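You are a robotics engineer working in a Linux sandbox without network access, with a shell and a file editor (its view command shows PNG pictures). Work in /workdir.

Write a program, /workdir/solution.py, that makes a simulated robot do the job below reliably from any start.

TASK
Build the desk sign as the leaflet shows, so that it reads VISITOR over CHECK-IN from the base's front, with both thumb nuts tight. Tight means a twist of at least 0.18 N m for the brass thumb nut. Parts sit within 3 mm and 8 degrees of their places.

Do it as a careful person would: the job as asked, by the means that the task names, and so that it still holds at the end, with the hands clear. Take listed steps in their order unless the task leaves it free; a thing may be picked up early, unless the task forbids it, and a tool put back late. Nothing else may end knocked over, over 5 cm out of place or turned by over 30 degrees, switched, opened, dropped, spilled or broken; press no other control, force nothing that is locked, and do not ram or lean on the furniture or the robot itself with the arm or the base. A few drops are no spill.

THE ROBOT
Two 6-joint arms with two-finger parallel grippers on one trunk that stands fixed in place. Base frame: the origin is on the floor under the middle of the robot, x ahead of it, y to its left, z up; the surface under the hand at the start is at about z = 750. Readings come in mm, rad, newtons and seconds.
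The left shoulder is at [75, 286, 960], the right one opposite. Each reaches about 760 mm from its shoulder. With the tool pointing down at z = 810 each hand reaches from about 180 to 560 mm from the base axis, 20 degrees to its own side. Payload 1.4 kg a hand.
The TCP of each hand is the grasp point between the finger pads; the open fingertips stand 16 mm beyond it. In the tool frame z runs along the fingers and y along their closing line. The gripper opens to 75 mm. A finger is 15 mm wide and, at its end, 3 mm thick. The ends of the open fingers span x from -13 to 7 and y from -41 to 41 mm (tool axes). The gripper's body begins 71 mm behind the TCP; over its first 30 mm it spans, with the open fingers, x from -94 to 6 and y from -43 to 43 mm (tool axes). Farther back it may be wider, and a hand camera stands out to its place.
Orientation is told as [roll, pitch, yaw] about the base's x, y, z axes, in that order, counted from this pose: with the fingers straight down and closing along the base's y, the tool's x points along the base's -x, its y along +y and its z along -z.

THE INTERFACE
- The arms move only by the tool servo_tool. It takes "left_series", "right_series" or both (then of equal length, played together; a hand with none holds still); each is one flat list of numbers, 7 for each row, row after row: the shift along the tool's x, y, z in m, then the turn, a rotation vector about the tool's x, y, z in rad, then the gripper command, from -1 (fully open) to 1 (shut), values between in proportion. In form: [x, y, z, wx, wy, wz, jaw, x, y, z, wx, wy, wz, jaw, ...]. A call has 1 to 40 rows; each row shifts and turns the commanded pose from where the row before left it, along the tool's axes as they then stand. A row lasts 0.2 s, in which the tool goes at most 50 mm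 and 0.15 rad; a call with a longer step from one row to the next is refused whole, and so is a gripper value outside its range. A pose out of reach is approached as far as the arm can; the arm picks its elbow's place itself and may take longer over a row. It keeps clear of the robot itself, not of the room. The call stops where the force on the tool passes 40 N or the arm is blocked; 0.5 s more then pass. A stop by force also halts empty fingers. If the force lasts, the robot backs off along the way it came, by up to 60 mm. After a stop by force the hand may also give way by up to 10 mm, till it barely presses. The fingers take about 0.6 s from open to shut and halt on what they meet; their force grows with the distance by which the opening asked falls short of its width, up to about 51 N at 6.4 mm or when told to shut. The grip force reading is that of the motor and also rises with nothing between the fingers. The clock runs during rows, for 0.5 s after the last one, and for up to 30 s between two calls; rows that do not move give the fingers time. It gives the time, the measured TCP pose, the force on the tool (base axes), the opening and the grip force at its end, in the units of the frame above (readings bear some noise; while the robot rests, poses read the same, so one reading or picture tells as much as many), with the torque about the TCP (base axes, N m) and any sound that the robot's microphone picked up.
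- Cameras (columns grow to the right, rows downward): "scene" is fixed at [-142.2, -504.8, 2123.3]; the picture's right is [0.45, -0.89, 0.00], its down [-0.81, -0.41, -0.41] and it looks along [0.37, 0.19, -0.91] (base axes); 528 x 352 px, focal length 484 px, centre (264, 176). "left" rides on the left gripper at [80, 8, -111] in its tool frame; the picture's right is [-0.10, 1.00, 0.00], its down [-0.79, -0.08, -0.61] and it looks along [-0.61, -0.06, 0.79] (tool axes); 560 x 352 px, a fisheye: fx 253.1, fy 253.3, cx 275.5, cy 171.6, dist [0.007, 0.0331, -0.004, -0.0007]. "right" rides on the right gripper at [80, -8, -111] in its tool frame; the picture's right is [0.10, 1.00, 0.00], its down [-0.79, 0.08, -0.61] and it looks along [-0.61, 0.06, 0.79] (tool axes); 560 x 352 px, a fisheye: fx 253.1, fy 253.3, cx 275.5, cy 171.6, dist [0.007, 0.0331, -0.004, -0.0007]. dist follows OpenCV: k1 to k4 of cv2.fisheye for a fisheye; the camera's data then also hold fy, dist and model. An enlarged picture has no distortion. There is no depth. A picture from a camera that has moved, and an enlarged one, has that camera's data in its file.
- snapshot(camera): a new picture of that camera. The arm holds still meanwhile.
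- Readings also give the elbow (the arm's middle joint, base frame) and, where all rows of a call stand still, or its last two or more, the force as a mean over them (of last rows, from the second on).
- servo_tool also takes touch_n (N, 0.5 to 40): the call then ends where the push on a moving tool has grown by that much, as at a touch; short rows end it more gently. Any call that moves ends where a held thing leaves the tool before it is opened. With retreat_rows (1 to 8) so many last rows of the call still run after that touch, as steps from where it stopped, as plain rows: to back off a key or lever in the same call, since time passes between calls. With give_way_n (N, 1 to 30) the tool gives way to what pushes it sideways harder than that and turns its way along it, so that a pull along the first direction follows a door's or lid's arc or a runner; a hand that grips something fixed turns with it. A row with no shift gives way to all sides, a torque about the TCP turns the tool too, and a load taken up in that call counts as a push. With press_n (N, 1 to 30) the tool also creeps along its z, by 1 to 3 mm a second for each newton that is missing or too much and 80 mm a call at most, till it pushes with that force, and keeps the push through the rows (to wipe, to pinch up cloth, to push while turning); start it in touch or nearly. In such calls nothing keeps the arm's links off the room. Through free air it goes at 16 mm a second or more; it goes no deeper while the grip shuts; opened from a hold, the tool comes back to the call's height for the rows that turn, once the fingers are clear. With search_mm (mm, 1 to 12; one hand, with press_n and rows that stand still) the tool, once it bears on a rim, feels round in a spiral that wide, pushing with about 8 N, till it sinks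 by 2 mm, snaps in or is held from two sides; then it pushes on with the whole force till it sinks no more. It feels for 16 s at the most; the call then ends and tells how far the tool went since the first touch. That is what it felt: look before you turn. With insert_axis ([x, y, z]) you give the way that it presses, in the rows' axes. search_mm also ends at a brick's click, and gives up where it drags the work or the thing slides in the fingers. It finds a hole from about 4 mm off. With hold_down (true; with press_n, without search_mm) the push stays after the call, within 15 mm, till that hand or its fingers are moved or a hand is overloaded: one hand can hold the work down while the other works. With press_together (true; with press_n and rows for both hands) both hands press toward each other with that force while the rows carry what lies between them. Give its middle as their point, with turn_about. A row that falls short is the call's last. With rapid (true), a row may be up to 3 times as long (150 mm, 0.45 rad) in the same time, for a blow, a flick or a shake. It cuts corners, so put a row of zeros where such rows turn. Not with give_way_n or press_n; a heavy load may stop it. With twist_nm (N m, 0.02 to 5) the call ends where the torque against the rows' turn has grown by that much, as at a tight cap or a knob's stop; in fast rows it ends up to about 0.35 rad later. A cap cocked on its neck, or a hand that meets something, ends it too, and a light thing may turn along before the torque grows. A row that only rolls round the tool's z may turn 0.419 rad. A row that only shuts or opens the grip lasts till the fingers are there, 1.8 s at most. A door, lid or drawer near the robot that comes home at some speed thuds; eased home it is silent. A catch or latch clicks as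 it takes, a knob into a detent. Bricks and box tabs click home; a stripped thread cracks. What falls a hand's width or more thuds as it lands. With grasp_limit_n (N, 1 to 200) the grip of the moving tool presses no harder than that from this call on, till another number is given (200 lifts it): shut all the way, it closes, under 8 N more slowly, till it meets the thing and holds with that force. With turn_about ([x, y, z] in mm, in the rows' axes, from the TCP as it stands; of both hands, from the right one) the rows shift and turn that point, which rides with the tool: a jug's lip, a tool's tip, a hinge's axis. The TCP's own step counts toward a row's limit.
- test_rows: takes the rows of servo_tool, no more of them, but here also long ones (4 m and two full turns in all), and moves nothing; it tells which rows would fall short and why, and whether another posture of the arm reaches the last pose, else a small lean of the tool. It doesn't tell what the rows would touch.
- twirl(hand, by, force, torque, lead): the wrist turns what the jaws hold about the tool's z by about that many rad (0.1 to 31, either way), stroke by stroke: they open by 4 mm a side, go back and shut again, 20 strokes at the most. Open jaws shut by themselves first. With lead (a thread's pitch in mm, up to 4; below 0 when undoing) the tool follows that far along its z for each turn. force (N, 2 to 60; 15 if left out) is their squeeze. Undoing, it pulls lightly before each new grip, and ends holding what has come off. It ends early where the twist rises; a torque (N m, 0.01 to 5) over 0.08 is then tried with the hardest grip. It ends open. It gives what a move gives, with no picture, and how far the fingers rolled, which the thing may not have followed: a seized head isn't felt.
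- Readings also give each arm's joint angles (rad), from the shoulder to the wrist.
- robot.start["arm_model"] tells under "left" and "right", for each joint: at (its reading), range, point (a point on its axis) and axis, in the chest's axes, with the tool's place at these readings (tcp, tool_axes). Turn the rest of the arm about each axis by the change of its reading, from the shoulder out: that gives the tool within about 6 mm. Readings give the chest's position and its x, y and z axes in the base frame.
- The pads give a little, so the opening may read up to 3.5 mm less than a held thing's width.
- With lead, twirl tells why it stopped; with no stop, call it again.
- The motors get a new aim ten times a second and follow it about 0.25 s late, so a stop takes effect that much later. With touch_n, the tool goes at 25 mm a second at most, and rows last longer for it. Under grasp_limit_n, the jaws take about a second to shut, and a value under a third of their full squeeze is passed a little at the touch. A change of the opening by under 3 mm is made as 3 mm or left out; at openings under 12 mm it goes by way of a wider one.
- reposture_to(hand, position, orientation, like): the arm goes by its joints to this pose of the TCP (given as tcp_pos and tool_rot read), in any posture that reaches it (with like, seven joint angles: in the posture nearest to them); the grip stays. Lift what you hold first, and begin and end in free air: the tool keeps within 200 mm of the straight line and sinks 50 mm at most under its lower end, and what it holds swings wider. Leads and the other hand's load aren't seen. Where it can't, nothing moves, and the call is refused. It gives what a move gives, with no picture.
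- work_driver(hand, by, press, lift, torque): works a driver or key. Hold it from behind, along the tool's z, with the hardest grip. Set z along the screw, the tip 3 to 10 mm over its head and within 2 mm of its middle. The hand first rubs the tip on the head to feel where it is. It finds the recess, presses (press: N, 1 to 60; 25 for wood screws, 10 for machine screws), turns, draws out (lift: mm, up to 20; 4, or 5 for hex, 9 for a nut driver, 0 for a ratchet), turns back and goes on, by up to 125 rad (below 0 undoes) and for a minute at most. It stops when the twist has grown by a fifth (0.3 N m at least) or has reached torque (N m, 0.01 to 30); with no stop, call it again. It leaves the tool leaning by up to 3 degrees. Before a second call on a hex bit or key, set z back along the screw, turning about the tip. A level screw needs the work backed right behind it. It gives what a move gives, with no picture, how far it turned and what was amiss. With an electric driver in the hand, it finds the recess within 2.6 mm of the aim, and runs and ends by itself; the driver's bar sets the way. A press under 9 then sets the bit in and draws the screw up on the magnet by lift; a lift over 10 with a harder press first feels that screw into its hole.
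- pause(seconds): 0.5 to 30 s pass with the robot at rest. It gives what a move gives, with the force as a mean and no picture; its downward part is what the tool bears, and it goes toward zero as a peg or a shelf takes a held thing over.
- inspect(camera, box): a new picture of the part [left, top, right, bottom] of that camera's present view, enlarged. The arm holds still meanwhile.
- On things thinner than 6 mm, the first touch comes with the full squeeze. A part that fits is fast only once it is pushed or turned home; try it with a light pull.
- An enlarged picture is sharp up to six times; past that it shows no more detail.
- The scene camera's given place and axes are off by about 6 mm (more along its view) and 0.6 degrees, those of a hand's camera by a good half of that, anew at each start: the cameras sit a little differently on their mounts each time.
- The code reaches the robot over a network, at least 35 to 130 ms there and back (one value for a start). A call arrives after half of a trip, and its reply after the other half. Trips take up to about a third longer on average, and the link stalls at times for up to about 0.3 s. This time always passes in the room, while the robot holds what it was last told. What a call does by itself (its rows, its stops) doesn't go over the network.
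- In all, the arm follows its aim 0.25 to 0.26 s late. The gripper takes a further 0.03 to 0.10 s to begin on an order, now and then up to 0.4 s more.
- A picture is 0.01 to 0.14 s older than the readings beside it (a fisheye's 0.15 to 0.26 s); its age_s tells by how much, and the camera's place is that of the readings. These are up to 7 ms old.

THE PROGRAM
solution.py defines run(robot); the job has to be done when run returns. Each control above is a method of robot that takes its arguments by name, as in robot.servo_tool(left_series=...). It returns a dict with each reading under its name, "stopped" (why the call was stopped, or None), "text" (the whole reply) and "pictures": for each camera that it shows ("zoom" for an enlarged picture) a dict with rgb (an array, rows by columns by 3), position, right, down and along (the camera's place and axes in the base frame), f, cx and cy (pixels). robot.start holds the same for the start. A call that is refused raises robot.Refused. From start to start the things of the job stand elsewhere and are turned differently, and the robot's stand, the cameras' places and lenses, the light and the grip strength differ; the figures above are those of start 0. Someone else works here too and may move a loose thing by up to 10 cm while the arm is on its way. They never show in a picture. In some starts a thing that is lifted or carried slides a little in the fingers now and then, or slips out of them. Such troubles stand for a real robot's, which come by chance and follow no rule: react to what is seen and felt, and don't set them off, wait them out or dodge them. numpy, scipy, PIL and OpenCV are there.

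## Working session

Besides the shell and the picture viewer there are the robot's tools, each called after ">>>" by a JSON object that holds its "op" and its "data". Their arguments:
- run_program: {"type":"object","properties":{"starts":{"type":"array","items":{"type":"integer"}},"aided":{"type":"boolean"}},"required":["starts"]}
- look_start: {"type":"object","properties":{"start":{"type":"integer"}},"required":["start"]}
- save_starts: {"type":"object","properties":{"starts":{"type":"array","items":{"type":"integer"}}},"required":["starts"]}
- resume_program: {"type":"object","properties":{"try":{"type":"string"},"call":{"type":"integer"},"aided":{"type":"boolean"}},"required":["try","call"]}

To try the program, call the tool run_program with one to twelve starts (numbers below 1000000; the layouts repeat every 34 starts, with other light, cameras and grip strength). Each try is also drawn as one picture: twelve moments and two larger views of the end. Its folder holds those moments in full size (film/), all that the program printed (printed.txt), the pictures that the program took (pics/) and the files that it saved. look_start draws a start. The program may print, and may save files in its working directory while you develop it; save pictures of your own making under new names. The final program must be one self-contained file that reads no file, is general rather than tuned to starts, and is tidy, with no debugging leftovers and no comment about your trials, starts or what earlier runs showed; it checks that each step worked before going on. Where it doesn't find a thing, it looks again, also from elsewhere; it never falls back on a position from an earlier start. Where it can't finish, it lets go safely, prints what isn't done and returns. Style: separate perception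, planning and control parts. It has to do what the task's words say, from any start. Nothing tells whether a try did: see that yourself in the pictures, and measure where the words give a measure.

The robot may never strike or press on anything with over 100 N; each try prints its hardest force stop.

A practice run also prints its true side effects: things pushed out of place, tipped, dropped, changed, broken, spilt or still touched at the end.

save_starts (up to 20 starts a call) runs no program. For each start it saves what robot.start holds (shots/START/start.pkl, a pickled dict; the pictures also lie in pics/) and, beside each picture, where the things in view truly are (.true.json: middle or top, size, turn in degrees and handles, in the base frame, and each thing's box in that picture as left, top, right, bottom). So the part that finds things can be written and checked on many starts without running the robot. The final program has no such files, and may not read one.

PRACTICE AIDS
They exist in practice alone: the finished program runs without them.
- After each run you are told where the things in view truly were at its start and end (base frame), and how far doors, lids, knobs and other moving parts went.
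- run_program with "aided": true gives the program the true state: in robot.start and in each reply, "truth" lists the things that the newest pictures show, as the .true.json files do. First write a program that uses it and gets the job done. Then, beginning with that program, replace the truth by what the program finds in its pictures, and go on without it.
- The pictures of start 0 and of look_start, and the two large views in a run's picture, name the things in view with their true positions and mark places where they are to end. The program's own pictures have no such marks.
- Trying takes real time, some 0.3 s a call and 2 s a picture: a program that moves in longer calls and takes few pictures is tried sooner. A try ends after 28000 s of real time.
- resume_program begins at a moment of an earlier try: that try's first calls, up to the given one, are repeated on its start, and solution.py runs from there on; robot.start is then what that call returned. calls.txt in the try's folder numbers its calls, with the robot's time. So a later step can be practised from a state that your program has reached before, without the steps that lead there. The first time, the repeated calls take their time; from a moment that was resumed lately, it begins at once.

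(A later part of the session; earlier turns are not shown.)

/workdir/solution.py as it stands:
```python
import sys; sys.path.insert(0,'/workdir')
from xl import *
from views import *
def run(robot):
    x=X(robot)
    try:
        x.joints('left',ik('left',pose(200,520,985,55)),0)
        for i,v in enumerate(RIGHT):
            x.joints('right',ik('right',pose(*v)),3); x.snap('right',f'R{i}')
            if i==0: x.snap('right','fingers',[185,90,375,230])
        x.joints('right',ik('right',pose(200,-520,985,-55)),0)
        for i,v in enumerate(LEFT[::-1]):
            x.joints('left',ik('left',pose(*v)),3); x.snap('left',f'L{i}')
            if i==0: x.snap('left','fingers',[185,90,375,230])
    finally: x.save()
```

```bash
cd /workdir && ls && wc -l src/*.py && cat build.py && cat src/00_head.py src/10_geometry.py src/20_arm.py
```

```text
__pycache__
build.py
campose.py
dev.py
fing.py
fitkin.py
geo.py
k5.pkl
meas.py
mont.py
off.py
pics
runs
shots
sol.py
solution.py
src
start0
sv.py
t1.py
t2.py
tcal.py
tr.py
v
views.py
xl.py
   18 src/00_head.py
  121 src/10_geometry.py
  109 src/20_arm.py
  262 src/30_shapes.py
  195 src/40_picture.py
  139 src/45_adjust.py
  310 src/50_find.py
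 1154 total
import glob,sys
def source(dev=False):
    fs=sorted(glob.glob('/workdir/src/*.py'))
    return ''.join(open(f).read() for f in fs).rstrip()+'\n'
if __name__=='__main__':
    open('/workdir/sol.py','w').write(source())
    if len(sys.argv)>1:
        extra=open(sys.argv[1]).read() if sys.argv[1]!='final' else ''
        open('/workdir/solution.py','w').write(source()+('\n\n'+extra if extra else ''))
"""Build the desk sign: VISITOR over CHECK-IN, both thumb nuts tight.

Parts: geometry and models, perception, planning, control, the job.
Lengths are in mm, angles in rad, poses are 4 x 4 matrices in the robot's base frame.
"""
import copy
import functools
import heapq
import itertools
from collections import namedtuple

import cv2
import numpy as np
from scipy import ndimage
from scipy.optimize import linear_sum_assignment
from scipy.spatial import ConvexHull, cKDTree
from scipy.spatial.transform import Rotation


# ======================================================================================
# Geometry
# ======================================================================================

DEG = np.pi / 180
UP = np.array([0.0, 0.0, 1.0])
FINGERS_DOWN = np.diag([-1.0, 1.0, -1.0])


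def rot_x(angle):
    c, s = np.cos(angle), np.sin(angle)
    return np.array([[1, 0, 0], [0, c, -s], [0, s, c]])


def rot_y(angle):
    c, s = np.cos(angle), np.sin(angle)
    return np.array([[c, 0, s], [0, 1, 0], [-s, 0, c]])


def rot_z(angle):
    c, s = np.cos(angle), np.sin(angle)
    return np.array([[c, -s, 0], [s, c, 0], [0, 0, 1]])


def rotation(vector):
    return cv2.Rodrigues(np.array(vector, float))[0]


def rotation_vector(matrix):
    return Rotation.from_matrix(matrix[:3, :3]).as_rotvec()


def frame(axes=None, origin=(0, 0, 0)):
    pose = np.eye(4)
    if axes is not None:
        pose[:3, :3] = axes
    pose[:3, 3] = origin
    return pose


def shift(x, y, z):
    return frame(None, (x, y, z))


def inverse(pose):
    return frame(pose[:3, :3].T, -pose[:3, :3].T @ pose[:3, 3])


def transform(pose, points):
    return np.asarray(points, float) @ pose[:3, :3].T + pose[:3, 3]


def twist_frame(twist):
    return frame(rotation(twist[:3]), twist[3:])


def nudged(pose, twist):
    """The pose turned about its own origin and shifted, both along the base's axes."""
    return frame(rotation(twist[:3]) @ pose[:3, :3], pose[:3, 3] + twist[3:])


def difference(start, goal):
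    """The twist by which `start` has to be nudged to become `goal`."""
    return np.r_[rotation_vector(goal[:3, :3] @ start[:3, :3].T), goal[:3, 3] - start[:3, 3]]


def raised(pose, height):
    return shift(0, 0, height) @ pose


def heading(vector):
    return np.arctan2(vector[1], vector[0])


def unit(vectors):
    return vectors / np.maximum(np.linalg.norm(vectors, axis=-1, keepdims=True), 1e-12)


def tool_down(position, yaw, pitch=0.0, roll=0.0):
    return frame(rot_z(yaw) @ rot_y(pitch) @ rot_x(roll) @ FINGERS_DOWN, position)


def box_corners(low, high):
    return np.array(list(itertools.product(*zip(low, high))), float)


def circle(radius, height, count, centre=(0, 0)):
    angles = (np.arange(count) + 0.5) * 2 * np.pi / count
    return np.c_[centre[0] + radius * np.cos(angles), centre[1] + radius * np.sin(angles),
                 np.full(count, float(height))]


class Solid:
    """A convex body, given by its corners."""

    def __init__(self, corners):
        self.corners = np.array(corners, float)
        self.planes = np.unique(ConvexHull(self.corners).equations.round(5), axis=0)

    @classmethod
    def box(cls, low, high):
        return cls(box_corners(low, high))

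    @classmethod
    def cylinder(cls, radius, bottom, top, centre=(0, 0)):
        return cls(np.r_[circle(radius, bottom, 12, centre), circle(radius, top, 12, centre)])

    def distance(self, points):
        """How far points lie outside the nearest face's plane; negative inside."""
        return (points @ self.planes[:, :3].T + self.planes[:, 3]).max(axis=-1)

    def hides(self, eye, points, margin=0.0):
        """Which sight lines from the eye to the points pass through the body."""
        outside = self.planes[:, :3] @ eye + self.planes[:, 3] - margin
        rate = (points - eye) @ self.planes[:, :3].T
        crossing = -outside / np.where(np.abs(rate) < 1e-9, 1e-9, rate)
        enters = np.where(rate <= -1e-9, crossing, 0).max(axis=-1)
        leaves = np.where(rate > -1e-9, crossing, 1).min(axis=-1)
        return enters < np.minimum(leaves, 1)


# ======================================================================================
# Models: the arms
# ======================================================================================

UPPER_ARM, FOREARM, WRIST_LINK, ELBOW_BEND = 264.0, 252.24, 74.0, 1.811
WRIST_TO_TCP = np.array([44.0, 0.0, 166.3])
JOINT_LOW = np.array([-2.2, -1.536, 0.035, -1.536, -1.536, -2.059])
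JOINT_HIGH = np.array([2.2, 2.059, 3.054, 1.536, 1.536, 2.059])
MAX_GAP = 75.0


class Arm:
    """Kinematics of one arm, and how its true pose departs from the one that is read.

    Joints: azimuth, shoulder, elbow, wrist pitch, wrist roll, spin. The errors are joint
    offsets, the foot's place, the camera's mount, sag under gravity and backlash.
    """

    OFFSET, FOOT, MOUNT, SAG, PLAY = (slice(0, 6), slice(6, 12), slice(12, 18), slice(18, 25),
                                      slice(25, 31))
    TYPICAL = np.r_[np.zeros(25), np.array([-0.15, 0, 0, 0, -0.1, -0.05]) * DEG]
    SPREAD = np.r_[[2 * DEG] * 6, [0.6 * DEG] * 3, [6.0] * 3, [0.22 * DEG] * 3, 2.2, 2.2, 4.5,
                   [0.8 * DEG] * 7, [0.08 * DEG] * 6]

    def __init__(self, side, mount):
        self.side = side
        self.foot = np.array([60.0, -300.0 if side == "right" else 300.0, 960.0])
        self.mount = mount
        self.errors = self.TYPICAL.copy()

    @staticmethod
    def _slopes(joints):
        """How far the upper arm, the forearm and the wrist link point below the level."""
        return np.cumsum(joints[1:4]) - [np.pi / 2, ELBOW_BEND, np.pi / 2]

    def skeleton(self, joints):
        """Places of the shoulder, the elbow and the two wrist joints."""
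        slopes = self._slopes(joints)
        links = np.array([UPPER_ARM, FOREARM, WRIST_LINK])
        out = 20 + np.r_[0, np.cumsum(links * np.cos(slopes))]
        down = np.r_[0, np.cumsum(links * np.sin(slopes))]
        return self.foot + np.c_[out * np.cos(joints[0]), out * np.sin(joints[0]), -down]

    def forward(self, joints):
        pitch = self._slopes(joints)[2] - np.pi / 2
        axes = tool_down((0, 0, 0), joints[0], pitch, joints[4])[:3, :3] @ rot_z(joints[5])
        return frame(axes, self.skeleton(joints)[3] + axes @ WRIST_TO_TCP)

    def backward(self, pose):
        """Joints for a read pose, regardless of their ranges; None if it is too far."""
        wrist = pose[:3, 3] - pose[:3, :3] @ WRIST_TO_TCP - self.foot
        azimuth = heading(wrist)
        axes = rot_z(-azimuth) @ pose[:3, :3]
        roll = np.arcsin(np.clip(axes[1, 2], -1, 1))
        pitch = np.arctan2(-axes[0, 2], -axes[2, 2])
        spin = heading((rot_y(pitch) @ rot_x(roll) @ FINGERS_DOWN).T @ axes[:, 0])
        out = np.hypot(wrist[0], wrist[1]) - 20 + WRIST_LINK * np.sin(pitch)
        down = -wrist[2] - WRIST_LINK * np.cos(pitch)
        cosine = (out**2 + down**2 - UPPER_ARM**2 - FOREARM**2) / (2 * UPPER_ARM * FOREARM)
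        if abs(cosine) > 1:
            return None
        bend = np.arccos(cosine)
        shoulder = np.pi / 2 + np.arctan2(down, out) - np.arctan2(
            FOREARM * np.sin(bend), UPPER_ARM + FOREARM * cosine)
        elbow = bend - np.pi / 2 + ELBOW_BEND
        return np.array([azimuth, shoulder, elbow, pitch + np.pi - shoulder - elbow, roll, spin])

    def true_tool(self, joints, preload=0.0, errors=None):
        errors = self.errors if errors is None else errors
        slopes = self._slopes(joints)
        upper, fore, hand = np.cos(slopes) * [1, 1, np.cos(joints[4])]
        sideways = np.sin(slopes[2]) * np.sin(joints[4])
        loads = errors[self.SAG] * [upper, fore, hand, fore, hand, hand, sideways]
        sag = np.array([0, loads[:3].sum(), loads[3:5].sum(), loads[5], loads[6], 0])
        tool = self.forward(joints + errors[self.OFFSET] + sag + errors[self.PLAY] * preload)
        foot = shift(*self.foot)
        return foot @ twist_frame(errors[self.FOOT]) @ inverse(foot) @ tool

    def true_mount(self, errors=None):
        return self.mount @ twist_frame((self.errors if errors is None else errors)[self.MOUNT])

    def true_camera(self, joints, preload=0.0, errors=None):
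        return self.true_tool(joints, preload, errors) @ self.true_mount(errors)

    def camera_response(self, joints, preload):
        """The camera's twist, in its own axes, for one spread of each error."""
        back = inverse(self.true_camera(joints, preload))
        moved = [back @ self.true_camera(joints, preload, self.errors + step)
                 for step in np.diag(self.SPREAD) * 0.01]
        return np.array([np.r_[rotation_vector(m), m[:3, 3]] for m in moved]).T / 0.01

    def joints_for(self, tool, preload=0.0, margin=0.03):
        """Joint readings at which the tool truly has this pose; None if out of reach."""
        read = tool
        for _ in range(4):
            joints = self.backward(read)
            if joints is None:
                return None
            read = nudged(read, difference(self.true_tool(joints, preload), tool))
        joints = self.backward(read)
        return joints if joints is not None and joint_room(joints) > margin else None


def joint_room(joints):
    """How far the joints are from the nearest end of range, or from a stretched elbow."""
    stretch = joints[2] - (ELBOW_BEND - np.pi / 2) - 0.15
    return min((joints - JOINT_LOW).min(), (JOINT_HIGH - joints).min(), stretch)
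```

```bash
cd /workdir && cat src/30_shapes.py src/40_picture.py
```

```text
# ======================================================================================
# Models: the things of the job and the gripper
# ======================================================================================
# Every part's x points away from the reader, its y to the reader's left and its z up.

DESK = 750.0
TILE = np.array([12.0, 30.0, 48.0])
SLOT_SIZE, SLOT_PITCH, SLOT_DEPTH = (13.2, 31.2), 34.0, 7.0
LOWER_ROW, UPPER_ROW = "CHECK-IN", "VISITOR"
HALF_LENGTH, POST_Y = 168.0, 152.0
PLATE_TOP, BASE_TOP = 6.0, 22.0
POST_STEPS = ((8.5, 63.5), (6.0, 119.5), (3.0, 143.5))
POST_TIP = POST_STEPS[-1][1]
NUT_HEAD, NUT_COLLAR = (13.0, -3.0, 8.0), (9.5, -8.0, -3.0)
TRAY_TOP, TRAY_FLOOR = 11.0, 5.0

BLUE, WARM, BRASS, BRIGHT, DARK = range(5)
Edges = namedtuple("Edges", "points along inward cue")


def join_edges(parts):
    parts = [Edges(np.zeros((0, 3)), np.zeros((0, 3)), np.zeros((0, 3)), np.zeros(0, int)), *parts]
    return Edges(*(np.concatenate(column) for column in zip(*parts)))


def line_edge(start, end, inward, cue, step=3.0, trim=1.5):
    start, end = np.array(start, float), np.array(end, float)
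    length = np.linalg.norm(end - start)
    along = (end - start) / length
    count = max(2, int(length / step))
    points = start + np.linspace(trim, length - trim, count)[:, None] * along
    return Edges(points, np.tile(along, (count, 1)), np.tile(inward, (count, 1)) * 1.0,
                 np.full(count, cue))


def ring_edge(radius, height, centre, cue, outside=False, count=16):
    points = circle(radius, height, count, centre)
    radial = circle(1, 0, count)
    return Edges(points, np.cross(UP, radial), radial if outside else -radial, np.full(count, cue))


def box_outline(eye, low, high, cue, step, bevel=0.0):
    """The edges of a box that bound it as seen from the eye."""
    bounds, axes, parts = np.array([low, high], float), np.eye(3), []
    facing = np.array([eye < bounds[0], eye > bounds[1]])
    for a, b, c in ((0, 1, 2), (0, 2, 1), (1, 2, 0)):
        for i, j in itertools.product((0, 1), (0, 1)):
            if facing[i, a] != facing[j, b]:
                inward = (1 - 2 * i) * axes[a] + (1 - 2 * j) * axes[b]
                corner = bounds[i, a] * axes[a] + bounds[j, b] * axes[b] + bevel * inward
                parts.append(line_edge(corner + bounds[0, c] * axes[c],
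                                       corner + bounds[1, c] * axes[c], inward, cue, step))
    return parts


def cylinder_outline(eye, radius, bottom, top, centre, cue, step=3.0):
    offset = eye[:2] - centre
    if np.linalg.norm(offset) < radius + 3:
        return []
    parts = []
    for side in (-1, 1):
        angle = heading(offset) + side * np.arccos(radius / np.linalg.norm(offset))
        radial = np.array([np.cos(angle), np.sin(angle), 0])
        foot = np.r_[centre, 0] + radius * radial
        parts.append(line_edge(foot + bottom * UP, foot + top * UP, -radial, cue, step))
    return parts


def slot_y(index, count):
    return ((count - 1) / 2 - index) * SLOT_PITCH


def slot_rims(count, height):
    x, y = np.array(SLOT_SIZE) / 2
    parts = []
    for middle in slot_y(np.arange(count), count):
        for s in (-1, 1):
            parts.append(line_edge((s * x, middle - y, height), (s * x, middle + y, height),
                                   (s, 0, 0), BRIGHT, 5.0, 3.0))
            parts.append(line_edge((-x, middle + s * y, height), (x, middle + s * y, height),
                                   (0, s, 0), BRIGHT, 3.0, 2.5))
    return parts


class Thing:
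    """A rigid part: its pose, its convex pieces and the edges by which it is seen."""

    solids = ()

    def __init__(self, pose):
        self.pose = pose

    @property
    def place(self):
        return self.pose[:3, 3]

    def distance(self, points):
        local = transform(inverse(self.pose), points)
        return np.min([solid.distance(local) for solid in self.solids], axis=0)


class Tile(Thing):
    """Its origin is its middle; the letter is on the face toward -x."""

    solids = (Solid.box(-TILE / 2, TILE / 2),)
    radius, colour = 30.0, "blue"
    letter = None

    def outline(self, eye):
        return join_edges(box_outline(eye, -TILE / 2, TILE / 2, BLUE, 3.0, 0.2))


class Nut(Thing):
    """Its origin is its middle; z runs from the collar to the knurled head."""

    solids = (Solid.cylinder(*NUT_HEAD), Solid.cylinder(*NUT_COLLAR))
    radius, colour = 16.0, "brass"

    def outline(self, eye):
        parts = []
        for radius, bottom, top in (NUT_HEAD, NUT_COLLAR):
            parts += cylinder_outline(eye, radius, bottom, top, (0, 0), BRASS, 2.0)
            for height, up in ((bottom, -1), (top, 1)):
                ring = ring_edge(radius, height, (0, 0), BRASS, count=32)
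                bounds = ((eye[2] - height) * up > 0) != (((ring.points - eye) * ring.inward).sum(1) > 0)
                ring = ring._replace(inward=ring.inward - up * UP)
                parts.append(Edges(*(column[bounds] for column in ring)))
        edges = join_edges(parts)
        beyond = eye + 2 * (edges.points - 0.5 * edges.inward - eye)
        bounds = ~np.any([solid.hides(eye, beyond) for solid in self.solids], axis=0)
        return Edges(*(column[bounds] for column in edges))


class Tray(Thing):
    """A flat block with a grid of slots and the peg for a nut."""

    solids = (Solid.box((-100, -85, 0), (100, 85, TRAY_TOP)),
              Solid.cylinder(2.5, TRAY_TOP, TRAY_TOP + 9, (-75, -52)))
    slots = [(x, y) for x in (75, 0) for y in (-52, 0, 52)] + [(-75, 52)]
    radius = 135.0


class Leaflet(Thing):
    """A leaning board; its origin is the middle of its foot."""

    face = frame(rot_y(30 * DEG))
    solids = (Solid(np.r_[transform(face, box_corners((-2, -213, 0), (6, 213, 303))),
                          box_corners((0, -213, 0), (170, 213, 0))]),)
    radius = 380.0


class Stand(Thing):
    """The slab on which the robot's arms stand; it reaches over the desk's edge."""

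    bounds = ((-100, -435, 800), (160, 435, 860))
    solids = (Solid.box(*bounds), Solid.cylinder(60, 860, 1010, (60, -300)),
              Solid.cylinder(60, 860, 1010, (60, 300)))
    radius = 1200.0

    def outline(self, eye):
        edges = join_edges(box_outline(eye, *self.bounds, DARK, 15.0))
        return Edges(*(column[edges.points[:, 0] > 90] for column in edges))


class Base(Thing):
    """Its origin is on the desk, under the middle of the row of slots."""

    radius = 230.0
    posts = [(0.0, -POST_Y), (0.0, POST_Y)]
    strip = ((-20, -HALF_LENGTH, PLATE_TOP), (20, HALF_LENGTH, BASE_TOP))
    solids = (Solid.box(*strip), Solid.box((-45, -172, 0), (45, 172, PLATE_TOP)),
              *(Solid.cylinder(radius, BASE_TOP, top, post)
                for post in posts for radius, top in POST_STEPS))
    rims = slot_rims(len(LOWER_ROW), BASE_TOP)

    def outline(self, eye):
        parts = box_outline(eye, *self.strip, WARM, 8.0) + self.rims
        for post in self.posts:
            bottom = BASE_TOP
            for radius, top in POST_STEPS:
                parts += cylinder_outline(eye, radius, bottom, top - 1, post, WARM)
                bottom = top
        return join_edges(parts)


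class Rail(Thing):
    """Its origin is the middle of its underside."""

    radius = 170.0

    def __init__(self, pose, slotted):
        super().__init__(pose)
        self.slotted = slotted
        self.height, self.hole = (14.0, 6.65) if slotted else (10.0, 3.75)
        self.bounds = ((-14, -HALF_LENGTH, 0), (14, HALF_LENGTH, self.height))
        self.solids = (Solid.box(*self.bounds),)
        self.rims = [ring_edge(self.hole, self.height, post, BRIGHT, True) for post in Base.posts]
        if slotted:
            self.rims += slot_rims(len(UPPER_ROW), self.height)

    def outline(self, eye):
        return join_edges(box_outline(eye, *self.bounds, WARM, 8.0) + self.rims)


class Fingertips(Thing):
    """The open fingers as their own camera sees them; they tell how it is mounted."""

    def __init__(self, picture):
        self.picture = picture

    @property
    def pose(self):
        return self.picture.tool

    def outline(self, eye):
        parts = []
        for s in (-1, 1):
            parts += [line_edge((6.9, s * 40.15, 12), (7, s * 43.65, -8), (0, -s, 0), DARK, 2, 0),
                      line_edge((7, s * 46.8, -18), (7, s * 57.7, -44), (0, -s, 0), DARK, 2.8, 0),
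                      line_edge((-14.2, s * 37.5, 6), (-30.2, s * 37.5, -18), (0, s, 0), DARK, 2.8, 0),
                      line_edge((5.9, s * 38.5, 16), (5.9, s * 39.3, 16), (0, 0, -1), DARK, 0.25, 0)]
        return join_edges(parts)


FINGER_SECTIONS = ((16, -8, 3), (-10, -26, 6.5), (-48, -58, 22), (-60, -94, 23))


@functools.lru_cache(maxsize=None)
def gripper_solids(gap):
    """The fingers and the body, in the tool's frame."""
    def slab(z, back, thickness, side):
        return [(x, side * (gap / 2 + t), z) for x in (back, 7) for t in (0, thickness)]

    fingers = [Solid(slab(*lower, side) + slab(*upper, side))
               for side in (-1, 1) for lower, upper in zip(FINGER_SECTIONS, FINGER_SECTIONS[1:])]
    width = max(43, gap / 2 + 23)
    return fingers + [Solid.box((-94, -width, -101), (7, width, -60)),
                      Solid.cylinder(32, -200, -101, (-44, 0))]


def arc(centre, radii, start, end):
    angles = np.linspace(start, end, 24) * DEG
    return list(np.c_[np.cos(angles), np.sin(angles)] * radii + centre)


STROKES = {
    "-": [[(-5, 0), (5, 0)]],
    "C": [arc((1, 0), (8.3, 11.7), 35, 325)],
    "E": [[(7, 11.5), (-6.5, 11.5), (-6.5, -11.5), (7, -11.5)], [(-6.5, 0), (4.5, 0)]],
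    "H": [[(-7.3, 11.5), (-7.3, -11.5)], [(7.3, 11.5), (7.3, -11.5)], [(-7.3, 0), (7.3, 0)]],
    "I": [[(0, 11.5), (0, -11.5)]],
    "K": [[(-6.5, 11.5), (-6.5, -11.5)], [(7.3, 11.5), (-6.5, -2)], [(-2, 2), (7.5, -11.5)]],
    "N": [[(-7.3, -11.5), (-7.3, 11.5), (7.3, -11.5), (7.3, 11.5)]],
    "O": [arc((0, 0), (8.3, 11.7), 0, 360)],
    "R": [[(-6, -11.5), (-6, 11.5), *arc((1, 5.7), 5.8, 90, -90), (-6, 0)], [(0, 0), (7, -11.5)]],
    "S": [arc((0, 5.8), (6.5, 5.8), 25, 270) + arc((0, -5.8), (6.5, 5.8), 90, -155)],
    "T": [[(-8, 11.5), (8, 11.5)], [(0, 11.5), (0, -11.5)]],
    "V": [[(-8.3, 11.5), (0, -11.5), (8.3, 11.5)]],
}
SAME_UPSIDE_DOWN = "-HINOS"


# ======================================================================================
# Perception: pictures
# ======================================================================================

CUE_WEIGHTS = np.array([[-1, 0, 1], [1, 0, -1], [0, 1, -1], [1 / 3] * 3, [-1 / 3] * 3], np.float32)
CUE_LEVEL = np.array([0.2, 0.25, 0.45, -9, -9])
CUE_CONTRAST = np.array([0.15, 0.18, 0.25, 0.12, 0.3])

Sighting = namedtuple("Sighting", "picture thing points normals expected")


def camera_pose(data):
    u, _, vt = np.linalg.svd(np.array([data["right"], data["down"], data["along"]], float).T)
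    return frame(u @ vt, data["position"])


def sample(image, pixels):
    """Values of an image at pixel places of any shape."""
    count = pixels.size // 2
    flat = np.resize(np.clip(pixels, -9, 9999).astype(np.float32), (count // 1000 + 1, 1000, 2))
    values = cv2.remap(image.astype(np.float32), flat, None, cv2.INTER_LINEAR)
    return values.reshape(-1, *image.shape[2:])[:count].reshape(pixels.shape[:-1] + image.shape[2:])


class Picture:
    """A picture of a hand camera, with the arm's state in which it was taken."""

    def __init__(self, data, arm, command, gap):
        self.rgb = np.asarray(data["rgb"], np.uint8)
        self.arm, self.gap = arm, gap
        self.focal = np.array([data["f"], data.get("fy", data["f"])], float)
        self.centre = np.array([data["cx"], data["cy"]], float) - 0.5
        self.distortion = np.array(data["dist"]) if data.get("model") == "fisheye" else None
        self.joints = arm.backward(camera_pose(data) @ inverse(arm.mount))
        self.preload = np.clip((command - self.joints) / 0.005, -1, 1)
        self.white = np.zeros(3, np.float32)
        self.wobble = np.zeros(6)
        self.masks = {}
        self.response = None
        self.update()

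    def update(self):
        self.pose = self.arm.true_camera(self.joints, self.preload) @ twist_frame(self.wobble)
        self.tool = self.pose @ inverse(self.arm.true_mount())
        self.eye = self.pose[:3, 3]

    def _bent(self, angles):
        return angles * np.polyval(np.r_[self.distortion[::-1], 1], angles**2)

    def project(self, points):
        local = (points - self.eye) @ self.pose[:3, :3]
        if self.distortion is None:
            scale = 1 / np.maximum(local[..., 2], 1e-3)
        else:
            radius = np.maximum(np.hypot(local[..., 0], local[..., 1]), 1e-9)
            scale = self._bent(np.minimum(np.arctan2(radius, local[..., 2]), 1.6)) / radius
        return local[..., :2] * scale[..., None] * self.focal + self.centre

    def rays(self, pixels):
        """Unit sight lines in the camera's axes."""
        plane = (pixels - self.centre) / self.focal
        if self.distortion is None:
            return unit(np.concatenate([plane, np.ones_like(plane[..., :1])], -1))
        radius = np.linalg.norm(plane, axis=-1, keepdims=True)
        table = np.linspace(0, 1.5, 600)
        angle = np.interp(radius, self._bent(table), table)
        return np.concatenate([unit(plane) * np.sin(angle), np.cos(angle)], -1)

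    def on_level(self, pixels, height):
        """Where the sight lines of these pixels come down to a height."""
        rays = self.rays(pixels) @ self.pose[:3, :3].T
        return self.eye + rays * (height - self.eye[2]) / np.minimum(rays[..., 2:], -1e-3)

    def in_frame(self, pixels, border=3):
        inside = np.all((pixels >= border) & (pixels < np.array(self.rgb.shape[1::-1]) - border), -1)
        if self.distortion is not None:
            inside &= np.linalg.norm(pixels - self.centre, axis=-1) < 284 - border
        return inside

    def behind_gripper(self, points, margin):
        eye = self.arm.true_mount()[:3, 3]
        local = transform(inverse(self.tool), points)
        return np.any([s.hides(eye, local, margin) for s in gripper_solids(round(self.gap))], 0)

    def logs(self):
        """Logarithms of the colours; the desk is neutral."""
        return np.log(cv2.GaussianBlur(self.rgb.astype(np.float32), (0, 0), 0.7) + 6) - self.white

    def mask(self, name):
        if name not in self.masks:
            self.masks[name] = getattr(self, "_mask_" + name)().astype(np.uint8)
        return self.masks[name]

    def _mask_open(self):
        height, width = self.rgb.shape[:2]
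        pixels = np.stack(np.meshgrid(np.arange(1.5, width, 4), np.arange(1.5, height, 4)), -1)
        far = transform(self.pose, 500 * self.rays(pixels))
        free = self.in_frame(pixels, 1) & ~self.behind_gripper(far, 3.0)
        return cv2.resize(free.astype(np.uint8), (width, height), interpolation=cv2.INTER_NEAREST)

    def _mask_blue(self):
        blue = (self.logs() @ CUE_WEIGHTS[BLUE] > 0.21).astype(np.uint8)
        disc = cv2.getStructuringElement(cv2.MORPH_ELLIPSE, (int(self.focal[0] / 80) * 2 + 1,) * 2)
        return ndimage.binary_fill_holes(cv2.morphologyEx(blue, cv2.MORPH_CLOSE, disc))

    def _mask_brass(self):
        red, green, blue = np.moveaxis(self.logs(), 2, 0)
        return (green - blue > 0.6) & (green - blue > 1.3 * (red - green))

    def _mask_wood(self):
        return (self.logs() @ CUE_WEIGHTS[WARM] > 0.27) & (self.mask("brass") == 0)

    def _mask_grey(self):
        logs = self.logs()
        grey = np.ptp(logs, axis=2) < 0.16
        return grey & (logs.mean(2) > np.percentile(logs.mean(2)[self.mask("open") > 0], 85) - 0.65)

    def shows(self, name, points):
        """Whether the points are in view, and whether they have that colour there."""
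        pixels = np.rint(self.project(points)).astype(int)
        column = np.clip(pixels[..., 0], 0, self.rgb.shape[1] - 1)
        row = np.clip(pixels[..., 1], 0, self.rgb.shape[0] - 1)
        seen = (column == pixels[..., 0]) & (row == pixels[..., 1])
        seen &= self.mask("open")[row, column] > 0
        return seen, seen & (self.mask(name)[row, column] > 0)

    def hidden(self, points, things, margin=0.5):
        hidden = np.zeros(points.shape[:-1], bool)
        for thing in things:
            back = inverse(thing.pose)
            eye, local = transform(back, self.eye), transform(back, points)
            near = np.linalg.norm(np.cross(unit(local - eye), eye), axis=-1) < thing.radius + 2
            if near.any():
                for solid in thing.solids:
                    hidden[near] |= solid.hides(eye, local[near], margin)
        return hidden

    def sight(self, thing, reach, others=()):
        """Find the thing's edges within `reach` mm of where they are expected."""
        edges = thing.outline(transform(inverse(thing.pose), self.eye))
        points = transform(thing.pose, edges.points)
        pixels = self.project(points)
        keep = self.in_frame(pixels, 5)
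        if keep.any() and thing.solids:
            keep[keep] = ~(self.behind_gripper(points[keep], 1.0)
                           | self.hidden(points[keep], [thing], -0.4)
                           | self.hidden(points[keep], [o for o in others if o is not thing]))
        edges, points, pixels = Edges(*(c[keep] for c in edges)), points[keep], pixels[keep]
        if not keep.any():
            return Sighting(self, thing, points, points, 0)
        axes = thing.pose[:3, :3].T
        along = unit(self.project(points + 0.1 * edges.along @ axes) - pixels)
        across = along[:, ::-1] * [1, -1]
        inner = self.project(points + 0.1 * edges.inward @ axes) - pixels
        across *= np.where((inner * across).sum(1) < 0, -1, 1)[:, None]
        distance = np.linalg.norm(points - self.eye, axis=1)
        window = np.clip(reach * self.focal[0] / distance, 1.5, 40)
        offset, found = self._search(pixels, across, window, edges.cue)
        pixels = pixels + offset[:, None] * across
        normals = unit(np.cross(self.rays(pixels), self.rays(pixels + along)))
        normals /= np.hypot(0.4 / self.focal[0], 0.12 / distance)[:, None]
        return Sighting(self, thing, edges.points[found], normals[found], len(points))

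    def _search(self, pixels, across, window, cue):
        """The step of the right kind along each search line, to a fraction of a pixel."""
        steps = np.arange(-np.ceil(window.max()) - 3, np.ceil(window.max()) + 3.1, 0.5)
        lines = pixels[:, None] + steps[:, None] * across[:, None]
        along = across[:, None, ::-1] * [1, -1]
        colours = sample(self.rgb, np.stack([lines - along, lines, lines + along])).mean(0)
        slope = np.linalg.norm(ndimage.gaussian_filter1d(colours, 1.6, axis=1, order=1), axis=2)
        level = np.einsum("ijk,ik->ij", np.log(colours + 6) - self.white, CUE_WEIGHTS[cue])
        level = ndimage.gaussian_filter1d(level, 1.0, axis=1)
        inner, outer = np.roll(level, -3, 1), np.roll(level, 3, 1)
        good = (slope >= np.roll(slope, 1, 1)) & (slope > np.roll(slope, -1, 1)) & (slope > 1.0)
        good &= (inner - outer > CUE_CONTRAST[cue, None]) & (inner > CUE_LEVEL[cue, None])
        if cue[0] == BLUE:
            good &= np.roll(sample(self.mask("blue"), lines), 5, 1) < 0.5
        good &= (np.abs(steps) <= window[:, None]) & self.in_frame(lines, 2)
        score = good * np.sqrt(slope) * (inner - outer) * np.exp(-(steps / window[:, None])**2)
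        best, rows = np.clip(score.argmax(1), 1, len(steps) - 2), np.arange(len(pixels))
        before, peak, after = (slope[rows, best + k] for k in (-1, 0, 1))
        fraction = (before - after) / np.minimum(2 * (before - 2 * peak + after), -1e-6)
        return steps[best] + 0.5 * np.clip(fraction, -1, 1), good[rows, best]


def balance_white(pictures):
    """The colour cast of one camera, from the bright grey surfaces below it."""
    casts = []
    for picture in pictures:
        logs = picture.logs()[10:130, 150:410].reshape(-1, 3) + picture.white
        logs = logs[logs.mean(1) > np.median(logs.mean(1))]
        casts.append(np.median(logs - logs[:, 1:2], axis=0))
    return np.median(casts, axis=0).astype(np.float32)
```

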